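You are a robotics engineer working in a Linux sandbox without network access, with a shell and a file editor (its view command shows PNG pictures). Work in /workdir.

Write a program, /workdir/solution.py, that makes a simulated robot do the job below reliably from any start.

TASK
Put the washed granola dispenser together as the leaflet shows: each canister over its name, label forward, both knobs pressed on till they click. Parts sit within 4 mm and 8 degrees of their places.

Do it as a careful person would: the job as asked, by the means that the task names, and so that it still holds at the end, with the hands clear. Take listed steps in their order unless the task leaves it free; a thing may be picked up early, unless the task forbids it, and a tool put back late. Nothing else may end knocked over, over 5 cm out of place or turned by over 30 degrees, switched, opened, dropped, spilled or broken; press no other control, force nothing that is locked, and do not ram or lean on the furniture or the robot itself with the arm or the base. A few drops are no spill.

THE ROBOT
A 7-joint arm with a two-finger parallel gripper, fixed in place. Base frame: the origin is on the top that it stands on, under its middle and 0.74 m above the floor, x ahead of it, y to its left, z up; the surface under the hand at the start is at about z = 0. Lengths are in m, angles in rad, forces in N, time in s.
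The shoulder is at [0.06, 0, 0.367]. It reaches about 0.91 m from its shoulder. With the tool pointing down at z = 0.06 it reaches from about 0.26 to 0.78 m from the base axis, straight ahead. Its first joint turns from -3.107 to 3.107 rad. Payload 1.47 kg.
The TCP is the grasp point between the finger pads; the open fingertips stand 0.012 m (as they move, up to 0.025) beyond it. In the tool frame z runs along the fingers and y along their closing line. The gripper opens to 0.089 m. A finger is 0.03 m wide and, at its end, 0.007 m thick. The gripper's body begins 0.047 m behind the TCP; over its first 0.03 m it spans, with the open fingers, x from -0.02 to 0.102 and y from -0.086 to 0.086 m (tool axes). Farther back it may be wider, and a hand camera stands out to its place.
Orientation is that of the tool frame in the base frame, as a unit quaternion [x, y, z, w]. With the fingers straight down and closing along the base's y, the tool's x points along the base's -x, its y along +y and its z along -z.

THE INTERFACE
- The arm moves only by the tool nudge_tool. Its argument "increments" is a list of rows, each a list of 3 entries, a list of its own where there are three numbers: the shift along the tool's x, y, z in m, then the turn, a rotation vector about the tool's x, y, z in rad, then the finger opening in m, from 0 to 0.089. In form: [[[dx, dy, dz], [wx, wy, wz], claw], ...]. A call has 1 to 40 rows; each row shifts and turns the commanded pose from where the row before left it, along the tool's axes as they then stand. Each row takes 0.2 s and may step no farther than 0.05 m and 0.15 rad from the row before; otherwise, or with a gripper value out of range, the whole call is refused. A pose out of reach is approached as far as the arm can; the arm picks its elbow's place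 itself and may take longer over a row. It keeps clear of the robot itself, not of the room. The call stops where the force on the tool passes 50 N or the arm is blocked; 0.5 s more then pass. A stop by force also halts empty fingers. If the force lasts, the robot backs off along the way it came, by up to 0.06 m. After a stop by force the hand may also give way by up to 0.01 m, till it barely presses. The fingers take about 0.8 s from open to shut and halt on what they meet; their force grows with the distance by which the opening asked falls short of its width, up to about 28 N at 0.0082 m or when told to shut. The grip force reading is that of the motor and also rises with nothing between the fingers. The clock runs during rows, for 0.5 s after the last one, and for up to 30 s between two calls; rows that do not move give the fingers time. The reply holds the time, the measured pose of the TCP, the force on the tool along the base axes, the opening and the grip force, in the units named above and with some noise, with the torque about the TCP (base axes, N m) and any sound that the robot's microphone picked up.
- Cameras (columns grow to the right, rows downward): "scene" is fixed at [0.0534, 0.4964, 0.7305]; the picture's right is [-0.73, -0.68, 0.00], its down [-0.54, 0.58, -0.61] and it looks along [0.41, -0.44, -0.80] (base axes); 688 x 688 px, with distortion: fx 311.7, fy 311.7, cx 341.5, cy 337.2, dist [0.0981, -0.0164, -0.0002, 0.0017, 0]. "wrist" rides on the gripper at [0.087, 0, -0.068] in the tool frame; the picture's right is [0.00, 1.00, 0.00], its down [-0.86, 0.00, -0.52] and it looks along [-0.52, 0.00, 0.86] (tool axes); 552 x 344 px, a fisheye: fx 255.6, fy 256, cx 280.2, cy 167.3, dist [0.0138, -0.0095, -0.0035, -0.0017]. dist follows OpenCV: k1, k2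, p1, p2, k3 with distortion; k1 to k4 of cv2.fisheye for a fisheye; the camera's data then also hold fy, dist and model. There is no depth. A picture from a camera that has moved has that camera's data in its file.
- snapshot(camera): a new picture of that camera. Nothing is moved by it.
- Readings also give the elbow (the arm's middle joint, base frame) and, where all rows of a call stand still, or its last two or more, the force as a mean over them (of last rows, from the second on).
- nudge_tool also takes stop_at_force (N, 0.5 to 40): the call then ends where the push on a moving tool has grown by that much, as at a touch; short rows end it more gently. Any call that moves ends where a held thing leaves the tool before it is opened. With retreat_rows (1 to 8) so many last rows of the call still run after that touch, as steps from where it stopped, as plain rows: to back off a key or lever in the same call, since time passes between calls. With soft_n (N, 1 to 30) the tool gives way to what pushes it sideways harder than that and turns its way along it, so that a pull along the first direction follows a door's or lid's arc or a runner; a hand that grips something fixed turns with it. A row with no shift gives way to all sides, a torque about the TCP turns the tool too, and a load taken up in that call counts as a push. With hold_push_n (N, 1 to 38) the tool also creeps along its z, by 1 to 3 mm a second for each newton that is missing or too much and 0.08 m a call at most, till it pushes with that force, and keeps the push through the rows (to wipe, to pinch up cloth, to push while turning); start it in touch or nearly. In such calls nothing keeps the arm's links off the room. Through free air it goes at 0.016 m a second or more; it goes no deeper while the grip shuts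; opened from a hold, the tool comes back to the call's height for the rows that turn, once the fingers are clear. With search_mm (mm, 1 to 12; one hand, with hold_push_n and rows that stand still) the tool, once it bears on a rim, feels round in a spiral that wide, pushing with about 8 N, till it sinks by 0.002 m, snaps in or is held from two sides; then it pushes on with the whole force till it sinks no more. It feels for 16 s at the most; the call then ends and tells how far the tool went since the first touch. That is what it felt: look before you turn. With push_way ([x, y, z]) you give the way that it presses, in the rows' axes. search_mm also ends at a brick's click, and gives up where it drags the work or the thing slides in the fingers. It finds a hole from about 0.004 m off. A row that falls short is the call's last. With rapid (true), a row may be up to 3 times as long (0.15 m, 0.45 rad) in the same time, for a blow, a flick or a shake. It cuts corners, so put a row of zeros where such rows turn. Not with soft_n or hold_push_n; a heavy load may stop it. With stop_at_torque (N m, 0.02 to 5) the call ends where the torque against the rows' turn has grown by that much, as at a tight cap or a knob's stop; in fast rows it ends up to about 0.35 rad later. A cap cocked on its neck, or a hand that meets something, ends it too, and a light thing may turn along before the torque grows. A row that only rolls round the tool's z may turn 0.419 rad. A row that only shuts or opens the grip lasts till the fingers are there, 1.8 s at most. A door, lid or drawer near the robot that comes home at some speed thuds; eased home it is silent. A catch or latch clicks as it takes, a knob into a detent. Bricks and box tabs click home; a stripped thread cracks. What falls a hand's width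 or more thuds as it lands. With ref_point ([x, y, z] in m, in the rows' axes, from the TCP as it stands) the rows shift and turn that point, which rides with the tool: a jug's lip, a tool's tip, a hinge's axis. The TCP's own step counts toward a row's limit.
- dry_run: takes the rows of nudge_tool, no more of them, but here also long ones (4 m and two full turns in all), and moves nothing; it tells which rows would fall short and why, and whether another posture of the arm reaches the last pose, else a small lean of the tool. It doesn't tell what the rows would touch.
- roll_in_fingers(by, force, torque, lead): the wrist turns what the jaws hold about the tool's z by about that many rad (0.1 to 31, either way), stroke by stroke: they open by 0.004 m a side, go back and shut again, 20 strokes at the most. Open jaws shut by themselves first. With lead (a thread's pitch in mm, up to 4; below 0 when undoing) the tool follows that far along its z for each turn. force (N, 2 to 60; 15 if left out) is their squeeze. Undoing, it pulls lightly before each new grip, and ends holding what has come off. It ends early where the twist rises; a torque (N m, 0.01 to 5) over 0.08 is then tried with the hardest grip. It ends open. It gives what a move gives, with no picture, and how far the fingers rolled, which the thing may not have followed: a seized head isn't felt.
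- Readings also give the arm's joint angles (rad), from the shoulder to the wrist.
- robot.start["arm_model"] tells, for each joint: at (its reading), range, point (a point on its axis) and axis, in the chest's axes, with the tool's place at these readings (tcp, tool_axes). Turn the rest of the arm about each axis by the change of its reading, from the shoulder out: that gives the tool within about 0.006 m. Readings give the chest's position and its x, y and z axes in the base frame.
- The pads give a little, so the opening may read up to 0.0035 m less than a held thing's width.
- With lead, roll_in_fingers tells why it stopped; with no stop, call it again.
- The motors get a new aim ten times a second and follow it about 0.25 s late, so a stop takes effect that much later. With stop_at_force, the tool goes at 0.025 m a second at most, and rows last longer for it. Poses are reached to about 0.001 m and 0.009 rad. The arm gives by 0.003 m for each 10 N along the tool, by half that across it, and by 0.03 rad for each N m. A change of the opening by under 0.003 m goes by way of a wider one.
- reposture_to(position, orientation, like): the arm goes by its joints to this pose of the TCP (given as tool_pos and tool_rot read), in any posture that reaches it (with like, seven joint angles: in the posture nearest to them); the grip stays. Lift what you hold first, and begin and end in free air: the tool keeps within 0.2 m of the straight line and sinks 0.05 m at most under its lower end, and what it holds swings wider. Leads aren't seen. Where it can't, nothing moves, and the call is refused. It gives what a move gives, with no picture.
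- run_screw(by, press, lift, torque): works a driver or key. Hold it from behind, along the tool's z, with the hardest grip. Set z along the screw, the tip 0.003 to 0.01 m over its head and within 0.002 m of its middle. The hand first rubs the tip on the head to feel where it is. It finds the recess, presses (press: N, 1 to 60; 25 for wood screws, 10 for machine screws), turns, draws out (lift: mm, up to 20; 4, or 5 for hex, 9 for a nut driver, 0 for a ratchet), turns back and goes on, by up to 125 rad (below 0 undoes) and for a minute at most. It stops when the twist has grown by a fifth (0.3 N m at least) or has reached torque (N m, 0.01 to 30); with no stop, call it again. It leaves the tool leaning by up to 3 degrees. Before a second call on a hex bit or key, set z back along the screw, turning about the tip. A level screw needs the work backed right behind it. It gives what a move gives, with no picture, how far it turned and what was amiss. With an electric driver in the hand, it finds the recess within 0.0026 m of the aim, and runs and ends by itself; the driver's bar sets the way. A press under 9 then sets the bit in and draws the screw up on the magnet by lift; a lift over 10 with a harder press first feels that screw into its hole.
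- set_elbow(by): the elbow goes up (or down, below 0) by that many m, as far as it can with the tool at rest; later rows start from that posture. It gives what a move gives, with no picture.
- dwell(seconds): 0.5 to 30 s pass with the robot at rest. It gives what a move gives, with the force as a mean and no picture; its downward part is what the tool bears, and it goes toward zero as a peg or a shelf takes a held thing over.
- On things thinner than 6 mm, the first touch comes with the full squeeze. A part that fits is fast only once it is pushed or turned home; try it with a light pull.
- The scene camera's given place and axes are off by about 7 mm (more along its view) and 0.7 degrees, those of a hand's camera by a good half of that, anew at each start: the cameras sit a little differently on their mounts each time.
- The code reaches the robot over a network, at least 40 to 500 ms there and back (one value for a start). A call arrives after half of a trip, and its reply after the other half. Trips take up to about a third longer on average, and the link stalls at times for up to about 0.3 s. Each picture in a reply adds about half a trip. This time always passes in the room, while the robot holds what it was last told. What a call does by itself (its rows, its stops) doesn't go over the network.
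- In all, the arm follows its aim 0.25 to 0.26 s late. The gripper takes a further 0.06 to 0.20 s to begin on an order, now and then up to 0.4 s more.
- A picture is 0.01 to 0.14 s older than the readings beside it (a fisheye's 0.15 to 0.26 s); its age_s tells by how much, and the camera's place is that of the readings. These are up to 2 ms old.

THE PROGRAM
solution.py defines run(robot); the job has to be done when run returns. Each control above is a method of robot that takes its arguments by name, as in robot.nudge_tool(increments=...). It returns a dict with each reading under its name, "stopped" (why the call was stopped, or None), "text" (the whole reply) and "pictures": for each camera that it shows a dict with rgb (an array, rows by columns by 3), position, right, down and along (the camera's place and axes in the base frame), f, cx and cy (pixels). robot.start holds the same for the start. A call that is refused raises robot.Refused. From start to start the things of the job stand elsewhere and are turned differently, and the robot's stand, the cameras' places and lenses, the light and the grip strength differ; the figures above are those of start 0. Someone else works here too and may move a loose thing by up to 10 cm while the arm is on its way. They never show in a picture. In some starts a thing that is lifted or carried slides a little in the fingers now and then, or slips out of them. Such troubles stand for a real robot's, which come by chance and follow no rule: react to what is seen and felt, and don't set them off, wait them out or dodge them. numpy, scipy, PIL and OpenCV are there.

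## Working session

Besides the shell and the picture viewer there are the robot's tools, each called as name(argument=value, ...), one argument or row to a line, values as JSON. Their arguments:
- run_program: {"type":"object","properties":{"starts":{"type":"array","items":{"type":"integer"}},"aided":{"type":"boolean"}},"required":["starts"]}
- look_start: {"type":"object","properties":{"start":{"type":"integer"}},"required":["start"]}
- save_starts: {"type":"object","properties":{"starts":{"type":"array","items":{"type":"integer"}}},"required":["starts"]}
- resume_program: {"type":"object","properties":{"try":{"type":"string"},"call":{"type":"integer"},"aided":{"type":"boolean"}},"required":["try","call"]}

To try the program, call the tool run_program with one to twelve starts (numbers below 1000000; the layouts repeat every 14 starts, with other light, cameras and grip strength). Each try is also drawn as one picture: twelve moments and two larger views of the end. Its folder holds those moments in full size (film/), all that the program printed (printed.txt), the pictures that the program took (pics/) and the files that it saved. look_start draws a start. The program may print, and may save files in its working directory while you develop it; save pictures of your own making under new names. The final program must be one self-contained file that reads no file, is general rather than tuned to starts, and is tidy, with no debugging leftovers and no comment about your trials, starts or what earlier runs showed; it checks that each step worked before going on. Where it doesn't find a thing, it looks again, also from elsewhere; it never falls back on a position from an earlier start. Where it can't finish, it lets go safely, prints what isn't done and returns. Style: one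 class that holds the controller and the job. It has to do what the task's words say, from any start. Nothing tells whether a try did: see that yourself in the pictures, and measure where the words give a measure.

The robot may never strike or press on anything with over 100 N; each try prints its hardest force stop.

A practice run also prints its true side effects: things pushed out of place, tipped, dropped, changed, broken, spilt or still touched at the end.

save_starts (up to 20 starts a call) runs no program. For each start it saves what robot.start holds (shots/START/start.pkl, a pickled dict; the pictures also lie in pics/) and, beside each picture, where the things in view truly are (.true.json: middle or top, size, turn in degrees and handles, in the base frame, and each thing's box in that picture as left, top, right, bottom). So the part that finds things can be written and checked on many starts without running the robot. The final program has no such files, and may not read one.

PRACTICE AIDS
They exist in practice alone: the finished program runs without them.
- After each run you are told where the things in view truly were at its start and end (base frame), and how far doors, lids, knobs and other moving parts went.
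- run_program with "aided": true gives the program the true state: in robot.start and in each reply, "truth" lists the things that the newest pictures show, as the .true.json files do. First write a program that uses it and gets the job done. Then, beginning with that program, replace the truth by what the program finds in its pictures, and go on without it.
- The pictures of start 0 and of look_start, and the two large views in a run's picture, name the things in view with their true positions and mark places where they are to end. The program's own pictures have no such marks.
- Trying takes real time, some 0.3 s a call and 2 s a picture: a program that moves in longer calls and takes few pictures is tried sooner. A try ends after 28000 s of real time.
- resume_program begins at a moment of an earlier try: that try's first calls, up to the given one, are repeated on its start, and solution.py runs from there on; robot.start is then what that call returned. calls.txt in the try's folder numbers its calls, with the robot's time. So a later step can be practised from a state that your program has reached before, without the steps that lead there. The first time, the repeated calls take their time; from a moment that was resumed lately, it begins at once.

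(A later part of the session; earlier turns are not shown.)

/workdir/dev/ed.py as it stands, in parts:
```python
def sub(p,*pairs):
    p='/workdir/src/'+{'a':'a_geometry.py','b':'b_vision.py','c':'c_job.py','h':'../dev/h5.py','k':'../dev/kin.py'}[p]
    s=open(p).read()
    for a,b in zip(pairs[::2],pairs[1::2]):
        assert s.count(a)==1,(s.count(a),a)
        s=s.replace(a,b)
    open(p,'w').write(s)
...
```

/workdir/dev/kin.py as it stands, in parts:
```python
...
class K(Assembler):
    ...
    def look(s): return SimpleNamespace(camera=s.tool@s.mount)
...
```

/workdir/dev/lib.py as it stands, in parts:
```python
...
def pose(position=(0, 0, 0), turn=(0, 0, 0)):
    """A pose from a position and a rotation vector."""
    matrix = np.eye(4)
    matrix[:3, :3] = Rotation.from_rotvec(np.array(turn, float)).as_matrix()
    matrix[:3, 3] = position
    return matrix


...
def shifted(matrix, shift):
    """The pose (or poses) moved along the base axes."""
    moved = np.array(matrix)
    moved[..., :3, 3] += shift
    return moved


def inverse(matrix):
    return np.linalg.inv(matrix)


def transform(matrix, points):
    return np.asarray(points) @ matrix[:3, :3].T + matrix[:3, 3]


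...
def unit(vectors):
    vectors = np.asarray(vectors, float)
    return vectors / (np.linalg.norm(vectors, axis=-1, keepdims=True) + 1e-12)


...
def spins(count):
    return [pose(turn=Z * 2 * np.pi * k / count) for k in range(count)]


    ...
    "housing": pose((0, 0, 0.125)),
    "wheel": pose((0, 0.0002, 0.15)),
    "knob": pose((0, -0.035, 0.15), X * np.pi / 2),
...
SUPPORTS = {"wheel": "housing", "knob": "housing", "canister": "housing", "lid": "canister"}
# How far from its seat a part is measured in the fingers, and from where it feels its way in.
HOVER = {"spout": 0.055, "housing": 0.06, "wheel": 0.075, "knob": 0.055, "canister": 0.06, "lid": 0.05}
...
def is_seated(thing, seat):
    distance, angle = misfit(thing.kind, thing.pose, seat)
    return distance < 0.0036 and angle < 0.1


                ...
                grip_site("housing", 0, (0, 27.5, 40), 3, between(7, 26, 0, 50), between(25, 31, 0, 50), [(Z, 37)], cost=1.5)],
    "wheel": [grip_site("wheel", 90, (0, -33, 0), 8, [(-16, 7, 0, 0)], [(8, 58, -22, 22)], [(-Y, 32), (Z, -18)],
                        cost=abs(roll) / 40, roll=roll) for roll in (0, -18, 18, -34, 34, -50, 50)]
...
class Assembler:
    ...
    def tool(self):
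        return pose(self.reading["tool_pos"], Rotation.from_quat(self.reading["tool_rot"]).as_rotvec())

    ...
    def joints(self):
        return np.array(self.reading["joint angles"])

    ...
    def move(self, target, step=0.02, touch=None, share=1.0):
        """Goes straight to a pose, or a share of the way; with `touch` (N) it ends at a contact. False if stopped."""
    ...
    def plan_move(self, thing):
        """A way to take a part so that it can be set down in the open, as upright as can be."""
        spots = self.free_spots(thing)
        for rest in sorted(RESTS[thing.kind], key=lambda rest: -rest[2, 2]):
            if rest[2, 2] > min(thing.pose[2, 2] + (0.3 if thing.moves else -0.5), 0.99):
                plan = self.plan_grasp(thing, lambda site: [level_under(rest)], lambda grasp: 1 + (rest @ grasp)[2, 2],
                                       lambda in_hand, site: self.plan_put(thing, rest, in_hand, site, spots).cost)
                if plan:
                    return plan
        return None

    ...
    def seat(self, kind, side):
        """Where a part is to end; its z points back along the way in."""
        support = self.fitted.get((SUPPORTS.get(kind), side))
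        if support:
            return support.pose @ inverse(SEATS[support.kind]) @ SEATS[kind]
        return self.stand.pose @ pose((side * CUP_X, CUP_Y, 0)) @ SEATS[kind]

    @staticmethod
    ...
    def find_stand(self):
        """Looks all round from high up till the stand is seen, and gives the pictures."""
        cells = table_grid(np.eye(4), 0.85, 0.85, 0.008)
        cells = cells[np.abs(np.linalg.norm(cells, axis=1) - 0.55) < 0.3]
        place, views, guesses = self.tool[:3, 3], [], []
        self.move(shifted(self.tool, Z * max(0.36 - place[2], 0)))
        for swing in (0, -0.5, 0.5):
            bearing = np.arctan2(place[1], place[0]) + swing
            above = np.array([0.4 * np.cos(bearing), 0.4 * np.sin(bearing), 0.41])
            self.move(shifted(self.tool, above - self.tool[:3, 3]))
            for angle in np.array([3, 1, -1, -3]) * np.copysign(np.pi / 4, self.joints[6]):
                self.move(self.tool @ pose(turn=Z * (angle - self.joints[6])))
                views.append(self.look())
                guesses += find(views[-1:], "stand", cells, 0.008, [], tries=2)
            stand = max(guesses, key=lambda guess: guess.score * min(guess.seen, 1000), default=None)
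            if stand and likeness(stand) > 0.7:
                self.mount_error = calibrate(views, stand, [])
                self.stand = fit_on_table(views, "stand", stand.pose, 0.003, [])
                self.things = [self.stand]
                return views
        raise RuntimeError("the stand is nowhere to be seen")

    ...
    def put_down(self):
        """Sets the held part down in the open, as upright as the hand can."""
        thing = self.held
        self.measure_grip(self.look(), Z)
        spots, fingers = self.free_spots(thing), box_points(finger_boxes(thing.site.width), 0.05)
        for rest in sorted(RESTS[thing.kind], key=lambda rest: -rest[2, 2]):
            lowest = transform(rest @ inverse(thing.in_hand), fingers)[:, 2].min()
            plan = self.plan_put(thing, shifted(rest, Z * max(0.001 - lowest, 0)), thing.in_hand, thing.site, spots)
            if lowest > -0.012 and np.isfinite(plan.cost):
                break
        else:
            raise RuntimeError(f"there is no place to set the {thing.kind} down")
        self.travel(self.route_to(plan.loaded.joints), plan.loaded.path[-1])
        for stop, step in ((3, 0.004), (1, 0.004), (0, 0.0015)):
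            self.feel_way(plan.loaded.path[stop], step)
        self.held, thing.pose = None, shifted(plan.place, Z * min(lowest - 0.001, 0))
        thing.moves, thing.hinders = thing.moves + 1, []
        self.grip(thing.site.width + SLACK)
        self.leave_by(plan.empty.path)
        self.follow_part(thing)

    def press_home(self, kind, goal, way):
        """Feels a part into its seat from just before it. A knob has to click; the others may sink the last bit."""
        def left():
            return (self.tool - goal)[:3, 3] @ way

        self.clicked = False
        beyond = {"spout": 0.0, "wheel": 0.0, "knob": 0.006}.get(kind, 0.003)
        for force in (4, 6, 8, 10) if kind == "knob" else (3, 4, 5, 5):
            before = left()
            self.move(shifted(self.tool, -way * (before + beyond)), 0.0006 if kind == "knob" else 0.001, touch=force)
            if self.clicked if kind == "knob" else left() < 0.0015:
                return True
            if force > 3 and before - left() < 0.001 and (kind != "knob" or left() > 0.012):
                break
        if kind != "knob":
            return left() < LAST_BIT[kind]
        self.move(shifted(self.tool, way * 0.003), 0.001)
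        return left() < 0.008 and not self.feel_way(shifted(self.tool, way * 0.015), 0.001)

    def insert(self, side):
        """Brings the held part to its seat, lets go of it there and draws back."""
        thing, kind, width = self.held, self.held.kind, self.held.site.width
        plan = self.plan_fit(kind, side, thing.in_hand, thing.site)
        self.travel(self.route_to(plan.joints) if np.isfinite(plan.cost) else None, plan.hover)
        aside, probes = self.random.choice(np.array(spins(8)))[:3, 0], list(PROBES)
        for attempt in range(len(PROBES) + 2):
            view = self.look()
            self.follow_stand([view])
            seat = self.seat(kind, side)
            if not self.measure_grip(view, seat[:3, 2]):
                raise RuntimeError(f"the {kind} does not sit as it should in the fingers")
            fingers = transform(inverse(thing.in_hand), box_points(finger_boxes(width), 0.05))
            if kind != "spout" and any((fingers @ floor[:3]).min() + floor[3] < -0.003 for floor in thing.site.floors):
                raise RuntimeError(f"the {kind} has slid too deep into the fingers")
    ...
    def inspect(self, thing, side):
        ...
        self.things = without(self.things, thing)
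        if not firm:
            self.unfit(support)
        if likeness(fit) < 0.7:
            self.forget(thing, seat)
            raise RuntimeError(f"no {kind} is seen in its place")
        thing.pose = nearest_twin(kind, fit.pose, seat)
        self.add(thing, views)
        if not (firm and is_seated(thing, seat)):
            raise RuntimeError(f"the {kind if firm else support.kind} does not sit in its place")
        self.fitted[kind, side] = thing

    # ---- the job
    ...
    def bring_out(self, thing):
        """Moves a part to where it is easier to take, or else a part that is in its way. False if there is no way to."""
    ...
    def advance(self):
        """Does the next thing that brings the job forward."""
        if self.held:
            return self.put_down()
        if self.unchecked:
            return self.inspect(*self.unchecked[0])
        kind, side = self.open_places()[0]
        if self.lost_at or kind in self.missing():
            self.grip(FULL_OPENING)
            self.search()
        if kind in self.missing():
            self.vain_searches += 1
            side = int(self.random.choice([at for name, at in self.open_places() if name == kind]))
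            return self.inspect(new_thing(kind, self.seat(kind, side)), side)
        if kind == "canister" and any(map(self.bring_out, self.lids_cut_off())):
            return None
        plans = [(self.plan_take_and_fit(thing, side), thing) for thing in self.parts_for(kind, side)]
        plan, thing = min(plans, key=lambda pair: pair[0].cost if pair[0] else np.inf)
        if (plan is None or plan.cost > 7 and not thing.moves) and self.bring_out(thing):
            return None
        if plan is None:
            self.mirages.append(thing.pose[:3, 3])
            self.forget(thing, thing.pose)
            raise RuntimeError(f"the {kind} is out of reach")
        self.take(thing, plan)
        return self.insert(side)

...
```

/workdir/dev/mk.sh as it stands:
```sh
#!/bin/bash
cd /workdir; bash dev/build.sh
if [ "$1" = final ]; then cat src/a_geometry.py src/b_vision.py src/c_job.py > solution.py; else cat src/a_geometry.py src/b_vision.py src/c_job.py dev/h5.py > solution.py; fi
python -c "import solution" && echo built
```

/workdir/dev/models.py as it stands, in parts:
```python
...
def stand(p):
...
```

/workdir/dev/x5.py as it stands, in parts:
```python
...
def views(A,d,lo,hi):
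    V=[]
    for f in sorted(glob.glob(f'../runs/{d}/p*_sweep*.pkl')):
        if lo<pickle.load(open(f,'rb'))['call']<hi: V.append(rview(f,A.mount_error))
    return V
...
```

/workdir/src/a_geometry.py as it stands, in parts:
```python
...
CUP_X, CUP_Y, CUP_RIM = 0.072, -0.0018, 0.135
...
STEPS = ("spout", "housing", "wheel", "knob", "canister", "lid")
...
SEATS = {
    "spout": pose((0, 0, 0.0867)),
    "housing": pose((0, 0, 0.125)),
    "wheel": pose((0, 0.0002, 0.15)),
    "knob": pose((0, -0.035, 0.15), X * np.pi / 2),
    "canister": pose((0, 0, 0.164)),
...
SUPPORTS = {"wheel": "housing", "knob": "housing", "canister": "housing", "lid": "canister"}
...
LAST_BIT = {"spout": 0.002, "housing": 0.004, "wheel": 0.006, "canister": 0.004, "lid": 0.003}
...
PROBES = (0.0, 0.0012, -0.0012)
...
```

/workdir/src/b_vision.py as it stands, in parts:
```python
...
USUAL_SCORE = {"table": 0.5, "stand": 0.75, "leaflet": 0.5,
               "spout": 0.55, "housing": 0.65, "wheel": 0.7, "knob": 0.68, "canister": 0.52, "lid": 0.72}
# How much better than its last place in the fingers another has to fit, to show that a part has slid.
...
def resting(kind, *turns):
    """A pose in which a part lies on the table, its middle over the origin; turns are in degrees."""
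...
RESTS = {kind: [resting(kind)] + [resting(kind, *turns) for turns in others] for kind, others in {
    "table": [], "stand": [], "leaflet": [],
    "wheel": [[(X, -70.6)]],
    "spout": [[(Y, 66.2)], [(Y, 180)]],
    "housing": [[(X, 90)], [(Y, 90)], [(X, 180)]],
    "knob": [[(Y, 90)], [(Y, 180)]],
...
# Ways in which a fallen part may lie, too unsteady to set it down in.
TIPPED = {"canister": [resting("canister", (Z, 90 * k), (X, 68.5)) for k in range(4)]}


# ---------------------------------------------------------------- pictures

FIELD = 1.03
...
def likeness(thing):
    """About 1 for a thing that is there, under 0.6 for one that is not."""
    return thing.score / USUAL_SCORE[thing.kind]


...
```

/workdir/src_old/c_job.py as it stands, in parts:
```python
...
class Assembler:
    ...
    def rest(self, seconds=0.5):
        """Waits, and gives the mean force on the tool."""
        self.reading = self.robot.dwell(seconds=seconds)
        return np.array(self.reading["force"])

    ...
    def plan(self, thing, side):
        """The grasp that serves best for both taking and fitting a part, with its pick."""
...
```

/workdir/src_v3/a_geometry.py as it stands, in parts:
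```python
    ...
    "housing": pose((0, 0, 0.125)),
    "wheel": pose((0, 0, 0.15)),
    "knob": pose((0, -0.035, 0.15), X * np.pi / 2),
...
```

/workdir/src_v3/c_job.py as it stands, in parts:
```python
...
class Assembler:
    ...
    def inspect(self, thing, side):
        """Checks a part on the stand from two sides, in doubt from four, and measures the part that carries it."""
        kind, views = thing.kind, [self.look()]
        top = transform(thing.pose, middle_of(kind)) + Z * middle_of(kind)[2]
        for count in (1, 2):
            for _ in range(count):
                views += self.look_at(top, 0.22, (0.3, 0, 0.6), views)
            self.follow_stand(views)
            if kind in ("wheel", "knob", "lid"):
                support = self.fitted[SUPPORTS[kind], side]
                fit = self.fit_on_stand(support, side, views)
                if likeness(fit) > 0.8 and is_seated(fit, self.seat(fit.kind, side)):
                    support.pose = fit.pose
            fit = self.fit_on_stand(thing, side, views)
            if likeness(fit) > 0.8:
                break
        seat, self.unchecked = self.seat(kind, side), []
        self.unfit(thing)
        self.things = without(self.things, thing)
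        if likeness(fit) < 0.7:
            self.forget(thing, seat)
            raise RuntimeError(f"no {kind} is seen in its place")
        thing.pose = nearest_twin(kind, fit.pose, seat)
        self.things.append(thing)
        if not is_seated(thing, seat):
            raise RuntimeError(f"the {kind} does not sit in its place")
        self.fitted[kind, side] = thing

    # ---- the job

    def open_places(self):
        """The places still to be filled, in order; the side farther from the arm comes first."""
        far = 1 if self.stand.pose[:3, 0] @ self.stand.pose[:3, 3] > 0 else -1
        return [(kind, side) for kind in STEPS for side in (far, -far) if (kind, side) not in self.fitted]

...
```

```bash
cd /workdir && cp -r src src_v6 && cat dev/ed.py && cat > dev/e30.py <<'EOF'
from ed import *
sub('b','"spout": 0.55, "housing": 0.65','"spout": 0.61, "housing": 0.65')
sub('b','''TIPPED = {"canister": [resting("canister", (Z, 90 * k), (X, 68.5)) for k in range(4)]}
''','''TIPPED = {"canister": [resting("canister", (Z, 90 * k), (X, 68.5)) for k in range(4)]}
# Ways to set a part down, the most upright first: how it is held then, and how it comes to lie.
SET_DOWNS = {kind: [(rest, rest) for rest in sorted(rests, key=lambda rest: -rest[2, 2])] for kind, rests in RESTS.items()}
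SET_DOWNS["spout"].insert(2, (resting("spout", (Y, 100)), RESTS["spout"][1]))
''')
sub('a','[(-Y, 32), (Z, -18)]','[(-Y, 33.5), (Z, -18)]')
sub('c','''        for rest in sorted(RESTS[thing.kind], key=lambda rest: -rest[2, 2]):
            if rest[2, 2] >''','''        for rest, _ in SET_DOWNS[thing.kind]:
            if rest[2, 2] >''',
'''        for rest in sorted(RESTS[thing.kind], key=lambda rest: -rest[2, 2]):
            lowest =''','''        for rest, settled in SET_DOWNS[thing.kind]:
            lowest =''',
'''        self.held, thing.pose = None, shifted(plan.place, Z * min(lowest - 0.001, 0))
''','''        self.held, thing.pose = None, shifted(plan.place, Z * min(lowest - 0.001, 0)) @ inverse(rest) @ settled
''',
'''        support = self.fitted.get((SUPPORTS.get(kind), side))
        if support:
            return support.pose @ inverse(SEATS[support.kind]) @ SEATS[kind]
        return self.stand.pose @ pose((side * CUP_X, CUP_Y, 0)) @ SEATS[kind]
''','''        cup, support = self.stand.pose @ pose((side * CUP_X, CUP_Y, 0)), self.fitted.get((SUPPORTS.get(kind), side))
        seat = (support.pose @ inverse(SEATS[support.kind]) if support else cup) @ SEATS[kind]
        if kind == "wheel":
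            behind = (seat - cup)[:3, 3] @ cup[:3, 1]
            return shifted(seat, -cup[:3, 1] * max(behind + SHAFT_LEAD, 0) / 2)
        return seat
''',
'''        place, views, guesses = self.tool[:3, 3], [], []
        self.move(shifted(self.tool, Z * max(0.36 - place[2], 0)))
        for swing in (0, -0.5, 0.5):
            bearing = np.arctan2(place[1], place[0]) + swing
            above = np.array([0.4 * np.cos(bearing), 0.4 * np.sin(bearing), 0.41])
            self.move(shifted(self.tool, above - self.tool[:3, 3]))
            for angle in np.array([3, 1, -1, -3]) * np.copysign(np.pi / 4, self.joints[6]):
                self.move(self.tool @ pose(turn=Z * (angle - self.joints[6])))
                views.append(self.look())
''','''        start, views, guesses = self.tool[:3, 3] * (1, 1, 0), [], []
        radius = min(0.85 * np.linalg.norm(start), 0.4)
        self.move(shifted(self.tool, Z * max(0.36 - self.tool[2, 3], 0)), touch=6)
        for swing in (0, -0.5, 0.5):
            outward = transform(pose(turn=Z * swing), unit(start))
            self.move(shifted(self.tool, radius * outward + Z * 0.41 - self.tool[:3, 3]), touch=6)
            for angle in np.array([3, 1, -1, -3]) * np.copysign(np.pi / 4, self.joints[6]):
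                if not self.move(self.tool @ pose(turn=Z * (angle - self.joints[6])), touch=6):
                    self.move(shifted(self.tool, -0.04 * outward), touch=6)
                views.append(self.look())
''',
'''        """Feels a part into its seat from just before it. A knob has to click; the others may sink the last bit."""
''','''        """Feels a part into its seat from just before it. A knob has to click; the others may sink the last bit.

        A wheel that sticks half way is eased to the front, off the housing's wall and the cup's tab."""
''',
'''            if force > 3 and before - left() < 0.001 and (kind != "knob" or left() > 0.012):
''','''            if kind == "wheel" and LAST_BIT[kind] < left() < 0.04:
                self.move(shifted(self.tool, 0.002 * way - 0.001 * self.stand.pose[:3, 1]), 0.001)
            elif force > 3 and before - left() < 0.001 and (kind != "knob" or left() > 0.012):
''',
'''        aside, probes = self.random.choice(np.array(spins(8)))[:3, 0], list(PROBES)
''','''        aside, probes = -Y if kind == "wheel" else self.random.choice(np.array(spins(8)))[:3, 0], list(PROBES)
''',
'''        if not (firm and is_seated(thing, seat)):
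            raise RuntimeError(f"the {kind if firm else support.kind} does not sit in its place")
        self.fitted[kind, side] = thing
''','''        if not is_seated(thing, seat):
            raise RuntimeError(f"the {kind} does not sit in its place")
        self.fitted[kind, side] = thing
        if not firm:
            raise RuntimeError("the housing does not sit in its place")
        for later in STEPS[:STEPS.index(kind):-1]:
            if (later, side) in self.fitted:
                self.fitted[later, side].pose = self.seat(later, side)
                self.unchecked = [(self.fitted[later, side], side)]
''',
'''        if (plan is None or plan.cost > 7 and not thing.moves) and self.bring_out(thing):
            return None
        if plan is None:
            self.mirages.append(thing.pose[:3, 3])
''','''        if (plan is None and thing.moves < 4 or plan and plan.cost > 7 and not thing.moves) and self.bring_out(thing):
            return None
        if plan is None:
            self.mirages += [thing.pose[:3, 3]] * (likeness(thing) < 0.9)
''')
sub('a','''# How far from its seat a part is measured''','''# How much nearer a wheel's shaft is to the tab at the cup's back than its vanes are to the housing's wall.
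SHAFT_LEAD = 0.0005
# How far from its seat a part is measured''',
'"wheel": pose((0, 0.0002, 0.15)),','"wheel": pose((0, 0, 0.15)),')
EOF
cd dev && ./py e30.py && cd .. && bash dev/mk.sh && cat dev/mc.py && cat dev/kin.py && nproc
```

```text
def sub(p,*pairs):
    p='/workdir/src/'+{'a':'a_geometry.py','b':'b_vision.py','c':'c_job.py','h':'../dev/h5.py','k':'../dev/kin.py'}[p]
    s=open(p).read()
    for a,b in zip(pairs[::2],pairs[1::2]):
        assert s.count(a)==1,(s.count(a),a)
        s=s.replace(a,b)
    open(p,'w').write(s)
def cut(p,first,after,new):
    """replace from the text `first` up to (not including) the text `after`"""
    p='/workdir/src/'+{'a':'a_geometry.py','b':'b_vision.py','c':'c_job.py','h':'../dev/h5.py','k':'../dev/kin.py'}[p]
    s=open(p).read(); assert s.count(first)==1,(s.count(first),first); i=s.index(first); j=s.index(after,i+len(first))
    open(p,'w').write(s[:i]+new+s[j:])
built
"""planning-only Monte Carlo of dropped parts: mc.py kind n seed layouts..."""
from kin import *
import copy,io,contextlib
class M(K):
    gone=None
    def forget(s,t,p): raise RuntimeError('reach '+t.kind)
    def advance(s): return Assembler.advance(s)
def stages(i):
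    f=f'mc_{i}.pkl'
    if os.path.exists(f): return pickle.load(open(f,'rb'))
    R=Fake(pickle.load(open(f'../shots/{i}/start.pkl','rb'))); k=M(R); k.truth=layout(i); k.survey(); out=[]; last=None
    while k.open_places():
        if k.open_places()[0]!=last and not k.held and not k.unchecked:
            last=k.open_places()[0]; out.append((last,dump(k)))
        try: k.advance()
        except RuntimeError as e: print(e)
    pickle.dump(out,open(f,'wb')); return out
def dump(k): return dict(things=[(t.kind,t.pose,t.moves,getattr(t,'redness',0),[p for p,v in k.fitted.items() if v is t]) for t in k.things],q=k.joints,T=k.tool,table=k.table.pose)
def load(i,S):
    R=Fake(pickle.load(open(f'../shots/{i}/start.pkl','rb'))); k=M(R); R.q=S['q']; R.T=S['T']; k.reading=R.rd(); k.red_side=-1; k.unexplored_height=0; k.table=new_thing('table',S['table'])
    for kind,P,m,r,fit in S['things']:
        t=new_thing(kind,P); t.moves=m; t.redness=r; k.things.append(t)
        for p in fit: k.fitted[p]=t
        if kind=='stand': k.stand=t
    return k
ODDS=dict(wheel=[1,0],knob=[.4,.3,.3],spout=[.3,.5,.2],housing=[.4,.25,.25,.1],canister=[.3,.15,.15,.15,.15,.1],lid=[.7,.15,.05,.1])
SCAT=dict(wheel=.07,knob=.13,spout=.05,housing=.05,canister=.06,lid=.03)
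def sample(kind,i,seed):
    rng=np.random.default_rng([i,seed,STEPS.index(kind)]); c=[s for s in stages(i) if s[0][0]==kind]; place,S=c[rng.integers(len(c))]; k=load(i,S)
    t=k.parts_for(*place); t=t[rng.integers(len(t))]; k.things=without(k.things,t)
    goal=transform(k.seat(*place),Z*HOVER[kind]); r=rng.choice(len(ODDS[kind]),p=ODDS[kind])
    while True:
        u=rng.random(); p=(t.pose[:3,3]*(1-u)+goal*u+rng.normal(size=3)*SCAT[kind])*(1,1,0)
        n=new_thing(kind,shifted(pose(turn=Z*rng.uniform(0,6.3))@RESTS[kind][r],p)); n.redness=t.redness
        loc=transform(inverse(k.stand.pose),p)
        if abs(loc[0])<0.135 and abs(loc[1])<0.063: n.pose=shifted(n.pose,Z*0.0135)
        if k.table_margin(transform(n.pose,HULL_CORNERS[kind])).min()>0 and all(room_between(n,o)>-0.002 for o in k.things) and distance_to_boxes(transform(n.pose,HULL_POINTS[kind]),np.eye(4),PEDESTAL).min()>0: break
    k.things.append(n); return k,n,r,loc
def trial(kind,i,seed):
    k,n,r,loc=sample(kind,i,seed); P=n.pose; t0=time.time(); err=''; bad=0
    for _ in range(14):
        if not any(a==kind for a,_ in k.open_places()): break
        try: k.advance()
        except RuntimeError as e:
            err+='{%s}'%e; bad+=1
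            if 'reach' in str(e) or bad>3: break
    ok=not any(a==kind for a,_ in k.open_places())
    return ok,'%s L%d s%d rest%d loc %s r %.2f %s %s %.0fs'%(kind,i,seed,r,np.round(loc[:2],2),np.linalg.norm(P[:2,3]),k.out,err,time.time()-t0)
if __name__=='__main__':
    kind=sys.argv[1]; res=[]
    for i in map(int,sys.argv[4:]) if sys.argv[4:] else range(14):
        for seed in range(int(sys.argv[2]),int(sys.argv[3])):
            ok,txt=trial(kind,i,seed); res.append(ok)
            if not ok or '{' in txt: print('ok  ' if ok else 'FAIL',txt,flush=True)
    print(kind,sum(res),'of',len(res))
from vt import *
HE=pickle.load(open('he.pkl','rb'))
class Fake:
    class Refused(Exception): pass
    def __init__(s,S):
        s.start=S; s.arm=arm_from(S); s.q=np.array(S['joint angles']); s.T=pose(S['tool_pos'],Rotation.from_quat(S['tool_rot']).as_rotvec()); s.op=0.089; s.w=0; s.bad=0
    def rd(s): return {'tool_pos':s.T[:3,3],'tool_rot':Rotation.from_matrix(s.T[:3,:3]).as_quat(),'joint angles':s.q.copy(),'opening':max(s.op,s.w),'stopped':None,'text':'heard: snap'}
    def nudge_tool(s,increments,**k):
        for d,w,c in increments: s.T=s.T@pose(d,w); s.op=c
        q,ok=solve_joints(s.arm,s.T[None],s.q[None]); s.q=q[0]; s.bad+=not ok[0]
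        return s.rd()
    def reposture_to(s,position,orientation,like):
        s.T=pose(position,Rotation.from_quat(orientation).as_rotvec()); s.q=solve_joints(s.arm,s.T[None],np.array([like]))[0][0]; return s.rd()
    def snapshot(s,camera): pass
    def dwell(s,seconds): return s.rd()
class K(Assembler):
    out=''
    def survey(s):
        s.things=[new_thing(t.kind,t.pose) for t in s.truth]
        for t,u in zip(s.things,s.truth): t.redness=u.colour=='orange'
        s.stand=[t for t in s.things if t.kind=='stand'][0]; s.table=new_thing('table',s.stand.pose@pose((0,0.055,0))); s.red_side=-1; s.unexplored_height=0
        s.robot.T=shifted(s.robot.T,Z*0.1); s.heed(s.robot.nudge_tool([])); s.look_at(transform(s.stand.pose,(0,0,0.11)),0.3)
    def look(s): return SimpleNamespace(camera=s.tool@s.mount)
    def follow_part(s,t): return np.eye(4)
    def follow_stand(s,v): pass
    def has_slid(s): return False
    def add(s,t,v): s.things.append(t)
    def measure_grip(s,*a): return True
    def fit_on_stand(s,t,side,views):
        if len(views)<2: s.out+='(noview)'
        f=new_thing(t.kind,t.pose); f.score=1; return f
    def take(s,thing,plan):
        s.robot.w=plan.site.width; s.out+=' %s%s%.1f/%d'%(thing.kind[:2],'_abcdefgh'[[x is plan.site for x in GRIP_SITES[thing.kind]].index(True)].strip('_').upper(),plan.cost,np.degrees(np.arccos(min(1,-plan.empty.path[0][2,2])))); super().take(thing,plan)
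    def advance(s):
        try: super().advance()
        except RuntimeError as e:
            if 'reach' in str(e): print(e); raise KeyboardInterrupt
            raise
    def put_down(s): s.out+='>put'; super().put_down()
    def route_to(s,g):
        t0=time.time(); r=super().route_to(g)
        if time.time()-t0>3 or r is None: s.out+='[rt %s %.0fs]'%(r and len(r),time.time()-t0)
        return r
def layout(i):
    d=[d for d in sorted(HE) if int(d[-2:])%14==i][0]
    V=[SimpleNamespace(rec=pickle.load(open(f,'rb'))) for f in sorted(glob.glob(d+'/p00[0-7]_*.pkl'))]
    return truth_things(V)
if __name__=='__main__':
  for i in map(int,sys.argv[1:]):
    R=Fake(pickle.load(open(f'../shots/{i}/start.pkl','rb'))); k=K(R); k.truth=layout(i); t0=time.time()
    import io,contextlib,collections; b=io.StringIO()
    with contextlib.redirect_stdout(b):
        try: k.run()
        except KeyboardInterrupt: pass
    print(i,k.out,dict(collections.Counter(b.getvalue().strip().split('\n'))),'bad',R.bad,'%.0fs'%(time.time()-t0),flush=True)
2
014: new controller (dev/mk.sh builds with harness dev/h5.py; 'mk.sh final' without) did starts 14,16 fully. kin.py: all 14 layouts OK. dev/ed.py sub/cut edit helpers; dev/st.py restore/at.
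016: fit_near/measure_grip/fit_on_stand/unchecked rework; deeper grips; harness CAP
```

```bash
cd /workdir/dev && (timeout 560 ./py kin.py 0 1 2 3 4 5 6 7 8 9 10 11 12 13 > kin.out 2>&1 &) ; timeout 560 ./py mc.py spout 0 4; cat kin.out
```

```text
FAIL spout L3 s0 rest0 loc [-0.06  0.  ] r 0.44  {reach spout} 0s
FAIL spout L5 s3 rest0 loc [ 0.11 -0.03] r 0.32  {reach spout} 1s
FAIL spout L7 s0 rest2 loc [ 0.29 -0.15] r 0.21  wh2.6/15>put {reach spout} 10s
spout 53 of 56
0  sp0.8/0 sp1.0/8 ho0.4/0 hoB1.6/0 wh1.4/15 whA1.9/19 kn1.6/56 kn3.4/24 caC1.0/15 ca0.7/0 liA0.8/16 liA1.7/40 {'The dispenser is put together.': 1} bad 1 12s
1  sp0.8/0 sp0.9/0 ho0.5/7 ho1.0/15 wh1.3/16 wh1.7/7 kn1.7/56 kn3.2/15 caC1.6/0>put li4.7/40>put caA0.7/0 ca0.9/0 li1.1/32 li1.6/15 {'The dispenser is put together.': 1} bad 0 28s
2  sp0.8/0 sp1.0/0 ho0.4/0 ho1.5/15 wh1.4/16 wh1.6/15 kn1.7/48 kn3.8/32 caA0.8/7 ca0.7/0 liC1.0/15 li2.3/48 {'The dispenser is put together.': 1} bad 0 13s
3  sp0.8/0 sp0.8/0 ho0.6/8 ho0.8/7 wh1.4/15 whB1.9/19 kn1.7/48 kn1.7/55 caC0.7/0 ca0.7/0 liA0.9/15 liB1.2/32 {'The dispenser is put together.': 1} bad 0 13s
```

run_program(
  starts=[54,57,60,61,62,63],
  aided=true,
)

```text
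start 54: the program ran to its end; ended at 603 s after 373 calls; force stops 0; side effects: none; picture: runs/026_start54/film.png
truly, at the start (base frame, m): black spout middle [0.349, -0.036, 0.019], turned 27.0 degrees; wheel housing middle [0.178, 0.128, 0.025], turned 138.0 degrees; paddle wheel middle [0.224, -0.015, 0.02], turned -7.0 degrees; granola canister middle [0.304, 0.364, 0.068], turned -129.0 degrees; canister lid middle [0.129, 0.27, 0.016], turned 63.0 degrees; black spout middle [0.474, -0.031, 0.019], turned -9.0 degrees; wheel housing middle [0.813, 0.16, 0.025], turned 158.0 degrees; paddle wheel middle [0.641, 0.0, 0.02], turned -2.0 degrees; muesli canister middle [0.642, 0.177, 0.068], turned 158.0 degrees; canister lid middle [0.775, -0.014, 0.016], turned 17.0 degrees; ribbed knob middle [0.163, 0.048, 0.011], turned 93.0 degrees; ribbed knob middle [0.466, 0.046, 0.011], turned 130.0 degrees
truly, at the end (base frame, m): wheel housing middle [0.328, 0.171, 0.15], turned -180.0 degrees; paddle wheel middle [0.328, 0.16, 0.15], turned 0.0 degrees; granola canister middle [0.304, 0.364, 0.068], turned -129.0 degrees; canister lid middle [0.129, 0.27, 0.016], turned 63.0 degrees; wheel housing middle [0.472, 0.17, 0.15], turned 0.0 degrees; paddle wheel middle [0.472, 0.16, 0.15], turned -1.0 degrees; muesli canister middle [0.642, 0.177, 0.068], turned 158.0 degrees; canister lid middle [0.775, -0.014, 0.016], turned 17.0 degrees; ribbed knob middle [0.163, 0.048, 0.011], turned 93.0 degrees; ribbed knob middle [0.472, 0.125, 0.15], turned -1.0 degrees; dispenser stand middle [0.4, 0.171, 0.08], turned 0.0 degrees
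equence by non-int of type 'numpy.bool'

start 57: the program ran to its end; ended at 1212 s after 669 calls; force stops 0; side effects: none; picture: runs/026_start57/film.png
truly, at the start (base frame, m): black spout middle [0.036, -0.454, 0.019], turned -157.0 degrees; wheel housing middle [0.028, -0.243, 0.025], turned -32.0 degrees; paddle wheel middle [0.003, -0.35, 0.02], turned -45.0 degrees; granola canister middle [0.271, -0.138, 0.068], turned -113.0 degrees; canister lid middle [0.124, -0.192, 0.016], turned -43.0 degrees; black spout middle [0.185, -0.529, 0.019], turned 108.0 degrees; wheel housing middle [0.407, -0.637, 0.025], turned 13.0 degrees; paddle wheel middle [0.249, -0.587, 0.02], turned -41.0 degrees; muesli canister middle [0.463, -0.499, 0.068], turned -21.0 degrees; canister lid middle [0.611, -0.63, 0.016], turned -142.0 degrees; ribbed knob middle [-0.083, -0.199, 0.011], turned 113.0 degrees; ribbed knob middle [0.258, -0.679, 0.011], turned 178.0 degrees; dispenser stand middle [0.263, -0.374, 0.08], turned -45.0 degrees
truly, at the end (base frame, m): wheel housing middle [0.212, -0.324, 0.15], turned -45.0 degrees; paddle wheel middle [0.204, -0.331, 0.15], turned -45.0 degrees; granola canister middle [0.212, -0.324, 0.231], turned -45.0 degrees; canister lid middle [0.213, -0.323, 0.307], turned 45.0 degrees; wheel housing middle [0.313, -0.425, 0.15], turned 135.0 degrees; paddle wheel middle [0.306, -0.433, 0.15], turned -45.0 degrees; muesli canister middle [0.314, -0.425, 0.231], turned -45.0 degrees; canister lid middle [0.314, -0.426, 0.307], turned -135.0 degrees; ribbed knob middle [0.179, -0.356, 0.15], turned -45.0 degrees; ribbed knob middle [0.281, -0.458, 0.15], turned 135.0 degrees; dispenser stand middle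 [0.263, -0.374, 0.08], turned -45.0 degrees
The dispenser is put together.

start 60: the program ran to its end; ended at 878 s after 542 calls; force stops 0; side effects: none; picture: runs/026_start60/film.png
truly, at the start (base frame, m): black spout middle [0.494, -0.277, 0.019], turned 1.0 degrees; wheel housing middle [0.187, -0.136, 0.025], turned 12.0 degrees; paddle wheel middle [0.316, -0.289, 0.02], turned -3.0 degrees; granola canister middle [0.321, 0.022, 0.068], turned -91.0 degrees; canister lid middle [0.064, -0.251, 0.016], turned 27.0 degrees; black spout middle [0.789, -0.229, 0.019], turned -116.0 degrees; wheel housing middle [0.504, 0.042, 0.025], turned -35.0 degrees; paddle wheel middle [0.649, -0.277, 0.02], turned 11.0 degrees; muesli canister middle [0.648, -0.044, 0.068], turned 138.0 degrees; canister lid middle [0.86, -0.097, 0.016], turned 12.0 degrees; ribbed knob middle [0.248, -0.285, 0.011], turned 141.0 degrees; ribbed knob middle [0.416, -0.274, 0.011], turned 138.0 degrees; dispenser stand middle [0.4, -0.129, 0.08], turned 0.0 degrees
truly, at the end (base frame, m): wheel housing middle [0.329, -0.129, 0.15], turned 0.0 degrees; paddle wheel middle [0.329, -0.14, 0.15], turned 0.0 degrees; granola canister middle [0.329, -0.129, 0.231], turned 0.0 degrees; canister lid middle [0.33, -0.129, 0.307], turned 90.0 degrees; wheel housing middle [0.473, -0.129, 0.15], turned 180.0 degrees; paddle wheel middle [0.473, -0.14, 0.15], turned 0.0 degrees; muesli canister middle [0.473, -0.129, 0.231], turned 0.0 degrees; canister lid middle [0.473, -0.129, 0.307], turned 90.0 degrees; ribbed knob middle [0.329, -0.175, 0.15], turned 180.0 degrees; ribbed knob middle [0.473, -0.175, 0.15], turned 0.0 degrees; dispenser stand middle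 [0.4, -0.129, 0.08], turned 0.0 degrees
The dispenser is put together.

start 61: the program ran to its end; ended at 986 s after 597 calls; force stops 0; side effects: none; picture: runs/026_start61/film.png
truly, at the start (base frame, m): black spout middle [0.481, 0.018, 0.019], turned -75.0 degrees; wheel housing middle [0.617, -0.073, 0.025], turned 76.0 degrees; paddle wheel middle [0.563, 0.06, 0.02], turned 175.0 degrees; granola canister middle [0.62, -0.33, 0.068], turned -159.0 degrees; canister lid middle [0.77, -0.122, 0.016], turned 157.0 degrees; black spout middle [0.177, -0.128, 0.019], turned 71.0 degrees; wheel housing middle [0.181, -0.259, 0.025], turned 69.0 degrees; paddle wheel middle [0.238, 0.022, 0.02], turned -146.0 degrees; muesli canister middle [0.414, -0.326, 0.068], turned -8.0 degrees; canister lid middle [0.031, -0.231, 0.016], turned -23.0 degrees; ribbed knob middle [0.388, 0.054, 0.011], turned 133.0 degrees; ribbed knob middle [0.164, -0.015, 0.011], turned -177.0 degrees; dispenser stand middle [0.4, -0.171, 0.08], turned -180.0 degrees
truly, at the end (base frame, m): wheel housing middle [0.473, -0.17, 0.15], turned 0.0 degrees; paddle wheel middle [0.473, -0.16, 0.15], turned -180.0 degrees; granola canister middle [0.473, -0.171, 0.231], turned -180.0 degrees; canister lid middle [0.474, -0.171, 0.307], turned -180.0 degrees; wheel housing middle [0.329, -0.169, 0.15], turned -180.0 degrees; paddle wheel middle [0.329, -0.159, 0.15], turned -180.0 degrees; muesli canister middle [0.329, -0.169, 0.231], turned -180.0 degrees; canister lid middle [0.33, -0.17, 0.307], turned 90.0 degrees; ribbed knob middle [0.473, -0.125, 0.15], turned 0.0 degrees; ribbed knob middle [0.329, -0.124, 0.15], turned -180.0 degrees; dispenser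 stand middle [0.4, -0.171, 0.08], turned -180.0 degrees
The dispenser is put together.

start 62: the program ran to its end; ended at 1116 s after 559 calls; force stops 0; side effects: none; picture: runs/026_start62/film.png
truly, at the start (base frame, m): black spout middle [0.454, 0.081, 0.019], turned 147.0 degrees; wheel housing middle [0.142, 0.244, 0.025], turned 149.0 degrees; paddle wheel middle [0.38, 0.0, 0.02], turned 27.0 degrees; granola canister middle [0.174, 0.393, 0.068], turned -63.0 degrees; canister lid middle [0.199, -0.077, 0.016], turned 68.0 degrees; black spout middle [0.567, 0.154, 0.019], turned -64.0 degrees; wheel housing middle [0.577, 0.4, 0.025], turned -131.0 degrees; paddle wheel middle [0.651, 0.289, 0.02], turned 26.0 degrees; muesli canister middle [0.507, 0.489, 0.068], turned 36.0 degrees; canister lid middle [0.72, 0.421, 0.016], turned -25.0 degrees; ribbed knob middle [0.32, -0.133, 0.011], turned -169.0 degrees; ribbed knob middle [0.567, 0.595, 0.011], turned 121.0 degrees
truly, at the end (base frame, m): wheel housing middle [0.323, 0.211, 0.15], turned -135.0 degrees; paddle wheel middle [0.33, 0.204, 0.15], turned 46.0 degrees; granola canister middle [0.323, 0.212, 0.231], turned 45.0 degrees; canister lid middle [0.323, 0.212, 0.307], turned 135.0 degrees; paddle wheel middle [0.432, 0.305, 0.15], turned 45.0 degrees; muesli canister middle [0.424, 0.313, 0.231], turned 45.0 degrees; canister lid middle [0.424, 0.313, 0.307], turned -45.0 degrees; ribbed knob middle [0.457, 0.281, 0.15], turned 45.0 degrees; ribbed knob middle [0.356, 0.179, 0.15], turned 46.0 degrees; dispenser stand middle [0.374, 0.263, 0.08], turned 45.0 degrees
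The dispenser is put together.

start 63: the program ran to its end; ended at 1027 s after 576 calls; force stops 0; side effects: none; picture: runs/026_start63/film.png
truly, at the start (base frame, m): black spout middle [0.501, 0.013, 0.019], turned -115.0 degrees; wheel housing middle [0.724, -0.16, 0.025], turned -151.0 degrees; paddle wheel middle [0.658, -0.01, 0.02], turned -150.0 degrees; granola canister middle [0.79, -0.296, 0.068], turned -121.0 degrees; canister lid middle [0.876, -0.113, 0.016], turned 153.0 degrees; black spout middle [0.192, 0.032, 0.019], turned -121.0 degrees; wheel housing middle [0.572, -0.335, 0.025], turned 49.0 degrees; paddle wheel middle [0.313, -0.021, 0.02], turned 166.0 degrees; muesli canister middle [0.264, -0.249, 0.068], turned -76.0 degrees; canister lid middle [0.077, -0.24, 0.016], turned 32.0 degrees; ribbed knob middle [0.752, -0.077, 0.011], turned 128.0 degrees; ribbed knob middle [0.185, -0.067, 0.011], turned -88.0 degrees; dispenser stand middle [0.5, -0.171, 0.08], turned -180.0 degrees
truly, at the end (base frame, m): wheel housing middle [0.573, -0.17, 0.15], turned 0.0 degrees; paddle wheel middle [0.573, -0.16, 0.15], turned -180.0 degrees; granola canister middle [0.573, -0.171, 0.231], turned 180.0 degrees; canister lid middle [0.573, -0.172, 0.307], turned 180.0 degrees; wheel housing middle [0.428, -0.17, 0.15], turned -180.0 degrees; paddle wheel middle [0.428, -0.16, 0.15], turned 180.0 degrees; muesli canister middle [0.429, -0.169, 0.231], turned -180.0 degrees; canister lid middle [0.429, -0.169, 0.307], turned 0.0 degrees; ribbed knob middle [0.573, -0.125, 0.15], turned 0.0 degrees; ribbed knob middle [0.428, -0.124, 0.15], turned 180.0 degrees; dispenser stand middle [0.5, -0.171, 0.08],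 turned -180.0 degrees
The dispenser is put together.
```

```bash
cd /workdir; cat dev/kin.out | cut -c1-260 | tail -11; tail -45 runs/026_start54/log.txt | cut -c1-260; for s in 57 60 61 62 63; do echo == $s; grep -E "PRINT|press wheel" runs/026_start$s/log.txt | cut -c1-200; done
```

```text
3  sp0.8/0 sp0.8/0 ho0.6/8 ho0.8/7 wh1.4/15 whB1.9/19 kn1.7/48 kn1.7/55 caC0.7/0 ca0.7/0 liA0.9/15 liB1.2/32 {'The dispenser is put together.': 1} bad 0 13s
4  sp0.8/0 sp1.3/15 ho0.5/7 ho2.0/24 wh1.4/7 wh1.5/8 kn1.8/48 kn2.1/48 li3.8/32>put caA0.7/0 ca1.6/15 liB0.2/0 liC0.5/15 {'The dispenser is put together.': 1} bad 1 17s
5  sp1.0/0 ho3.4/7>put spA8.3/40>put sp1.2/7 ho0.4/0 ho0.6/7 wh1.4/15 whC3.3/34 kn2.3/48 kn4.2/31 caC0.7/0 caC0.8/0 li0.3/7 liC0.7/15 {'The dispenser is put together.': 1} bad 1 22s
6  sp0.8/0 sp1.0/7 ho0.5/7 ca2.9/0>put ho1.7/15 wh1.4/15 wh1.5/15 kn2.4/47 ca5.7/0>put kn1.8/48 liB3.9/24>put ca0.7/0 ca0.7/0 liB0.3/7 li1.4/24 {'The dispenser is put together.': 1} bad 1 78s
7  sp0.9/0 sp3.1/24 ho0.4/0 ho0.4/0 wh1.4/15 whA1.9/19 kn1.7/56 kn3.8/32 liA3.2/32>put caA1.3/15 caA0.7/0 liB0.1/0 liA0.7/15 {'The dispenser is put together.': 1} bad 0 45s
8  sp0.9/0 sp1.4/15 ho0.4/0 ho3.7/40 wh1.4/15 whB3.1/23 kn1.8/47 kn3.6/15 ca1.4/24 ca0.8/7 liB1.3/24 liA1.9/40 {'The dispenser is put together.': 1} bad 0 28s
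9  sp0.8/0 sp1.0/7 ho0.4/0 ho1.0/15 wh1.4/15 whD2.6/34 kn1.8/48 kn2.2/48 liC2.8/32>put li4.0/48>put caA0.7/0 ca0.7/0 liA0.1/0 liC0.5/15 {'The dispenser is put together.': 1} bad 1 20s
10  sp0.8/0 sp1.0/8 ho0.5/8 hoB1.5/0 wh1.4/15 whB1.9/19 kn1.8/48 kn2.5/40 liB3.1/32>put caC0.7/0 ca1.0/15 liC0.2/0 liB0.3/7 {'The dispenser is put together.': 1} bad 0 25s
11  sp1.0/7 sp1.0/7 ho1.3/7 hoB4.5/24 wh1.4/16 whD3.2/34 kn2.2/48 kn3.8/32 caA0.7/0 ca0.7/0 li0.5/15 liC2.5/31 {'The dispenser is put together.': 1} bad 0 15s
12  sp1.0/0 sp1.2/7 ho2.0/40 hoC6.5/24 wh1.4/15 whD2.5/34 kn2.0/48 kn4.2/32 caA0.7/0 ca0.7/0 li0.3/7 liC1.0/16 {'The dispenser is put together.': 1} bad 0 16s
13  sp0.8/0 sp0.9/0 ho0.7/8 hoB1.5/0 wh1.4/15 whB1.9/19 kn1.7/56 kn2.1/48 liA4.4/31>put caB0.7/0 caC0.8/7 liC0.3/7 liA1.4/24 {'The dispenser is put together.': 1} bad 0 20s
   p058_follow_part follow wheel 0.485 err [-0.4  1.8 -0.6] yaw 0.4 tilt 0/90 like [(1.01, 189), (1.01, 189), (0.95, 187), (0.58, 191)] 
   p059_follow_part follow wheel 0.803 err [ 0.3  1.4 -0.6] yaw 0.5 tilt 0/90 like [(0.94, 189), (0.88, 189), (0.83, 187), (0.25, 151)] 
   gripped 0.008
   p060_insert hand 1 steady 0.84 err [0.9 0.7 0.1] slid 0.84 err [1.4 0.7 0.6] shift [1.1 0.3 0.8] turn 0.3
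   p061_has_slid hand 1 steady 0.81 err [ 0.9  0.7 -0.5] slid 0.81 err [11.3  1.4 -3.1] shift [10.6  0.7 -3. ] turn 1.7
   press wheel True left -0.635 clicked False
ADV 315
   p063_inspect seated housing True misfit 0.742 0.271 err [ 0.2  0.2 -0.2] yaw 0.2 tilt 0/0 like 1.16 2
   p063_inspect seated wheel True misfit 0.441 0.205 err [0.5 0.7 0. ] yaw 0.0 tilt 46/90 like 0.982 2
ADV 320
TAKE knob [0.466 0.047 0.   ] cost 2.001 lean 48 t 509.8 call 320 cpu 93
   p064_follow_part follow knob 0.483 err [ 0.3  0.6 -0.5] yaw 2.9 tilt 0/0 like [(1.19, 72), (0.83, 72), (0.55, 48), (0.13, 78)] 
   p065_follow_part follow knob 0.479 err [ 0.6  0.3 -0.5] yaw 6.0 tilt 0/0 like [(1.05, 72), (0.53, 72), (0.45, 48), (0.12, 78)] 
   gripped 0.034
   REFUSED 338 reposture_to it found no way there; nothing moved
   p066_insert hand 1 steady 0.96 err [-0.7  0.   0.4] slid 1.00 err [-1.9  0.2 -0.6] shift [-2.6  0.4 -2.2] turn 6.3
   p067_has_slid hand 1 steady 0.98 err [-1.2  0.   0.8] slid 0.97 err [-0.8  0.   0.4] shift [-0.1  0.1 -0.2] turn 0.9
   STOP 351 nudge_tool 40 4 move/press_home/press_home/insert/insert t 567.1 [0.4716, 0.1035, 0.1567] F [0.6, -0.5, 0.7] op 0.0336 27.5 stopped in row 36: the force on the tool changed by as much as was asked; the commanded pose now lies on the r []
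   STOP 352 nudge_tool 13 6 move/press_home/press_home/insert/insert t 569.5 [0.4712, 0.1058, 0.1572] F [-0.8, -1.4, 0.1] op 0.0336 28.2 stopped in row 9: the force on the tool changed by as much as was asked; the commanded pose now lies on the ro ['heard: sna
   press knob True left -0.93 clicked True
ADV 354
   p069_inspect seated housing True misfit 0.542 0.272 err [-0.6  1.1 -0.2] yaw -0.3 tilt 0/0 like 1.147 2
   p069_inspect seated knob True misfit 0.804 0.123 err [-0.6  0.9  0.5] yaw 0.7 tilt 90/90 like 1.002 2
ADV 360
TAKE knob [0.162 0.049 0.   ] cost 4.176 lean 32 t 578.4 call 360 cpu 100
   p070_follow_part follow knob 0.825 err [-1.7  0.2 -0.5] yaw 1.3 tilt 0/0 like [(1.18, 90), (0.92, 90), (0.66, 90), (0.24, 90)] 
   p071_follow_part follow knob 1.771 err [  0.1   0.1 -21.5] yaw 1.6 tilt 180/0 like [(1.09, 92), (0.61, 92), (0.76, 88), (0.16, 94)] 
PRINT Setback: the knob is not where it was.
ADV 373
Traceback (most recent call last):
  File "solution.py", line 2076, in run
    try: d.run()
         ~~~~~^^
  File "solution.py", line 1945, in run
    self.advance()
    ~~~~~~~~~~~~^^
  File "solution.py", line 2067, in advance
    return super().advance()
           ~~~~~~~~~~~~~~~^^
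  File "solution.py", line 1922, in advance
    self.mirages += [thing.pose[:3, 3]] * (likeness(thing) < 0.9)
                    ~~~~~~~~~~~~~~~~~~~~^~~~~~~~~~~~~~~~~~~~~~~~~
TypeError: can't multiply sequence by non-int of type 'numpy.bool'

END t 603.2 cpu 101.319 pics 72 calls 373
== 57
PRINT Setback: the spout is not where it was.
   press wheel True left 0.079 clicked False
   press wheel True left -1.669 clicked False
PRINT Setback: the knob slipped out of the fingers.
PRINT Setback: the lid slipped out of the fingers.
PRINT The dispenser is put together.
== 60
PRINT Setback: the housing is not where it was.
   press wheel True left 0.448 clicked False
   press wheel True left 0.363 clicked False
PRINT The dispenser is put together.
== 61
   press wheel True left -2.7 clicked False
   press wheel False left 19.336 clicked False
   press wheel False left 38.234 clicked False
   press wheel True left 3.218 clicked False
PRINT The dispenser is put together.
== 62
   press wheel True left -2.198 clicked False
   press wheel True left -2.97 clicked False
PRINT The dispenser is put together.
== 63
   press wheel True left -0.075 clicked False
   press wheel True left -0.591 clicked False
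PRINT Setback: the canister is not where it was.
PRINT The dispenser is put together.
```

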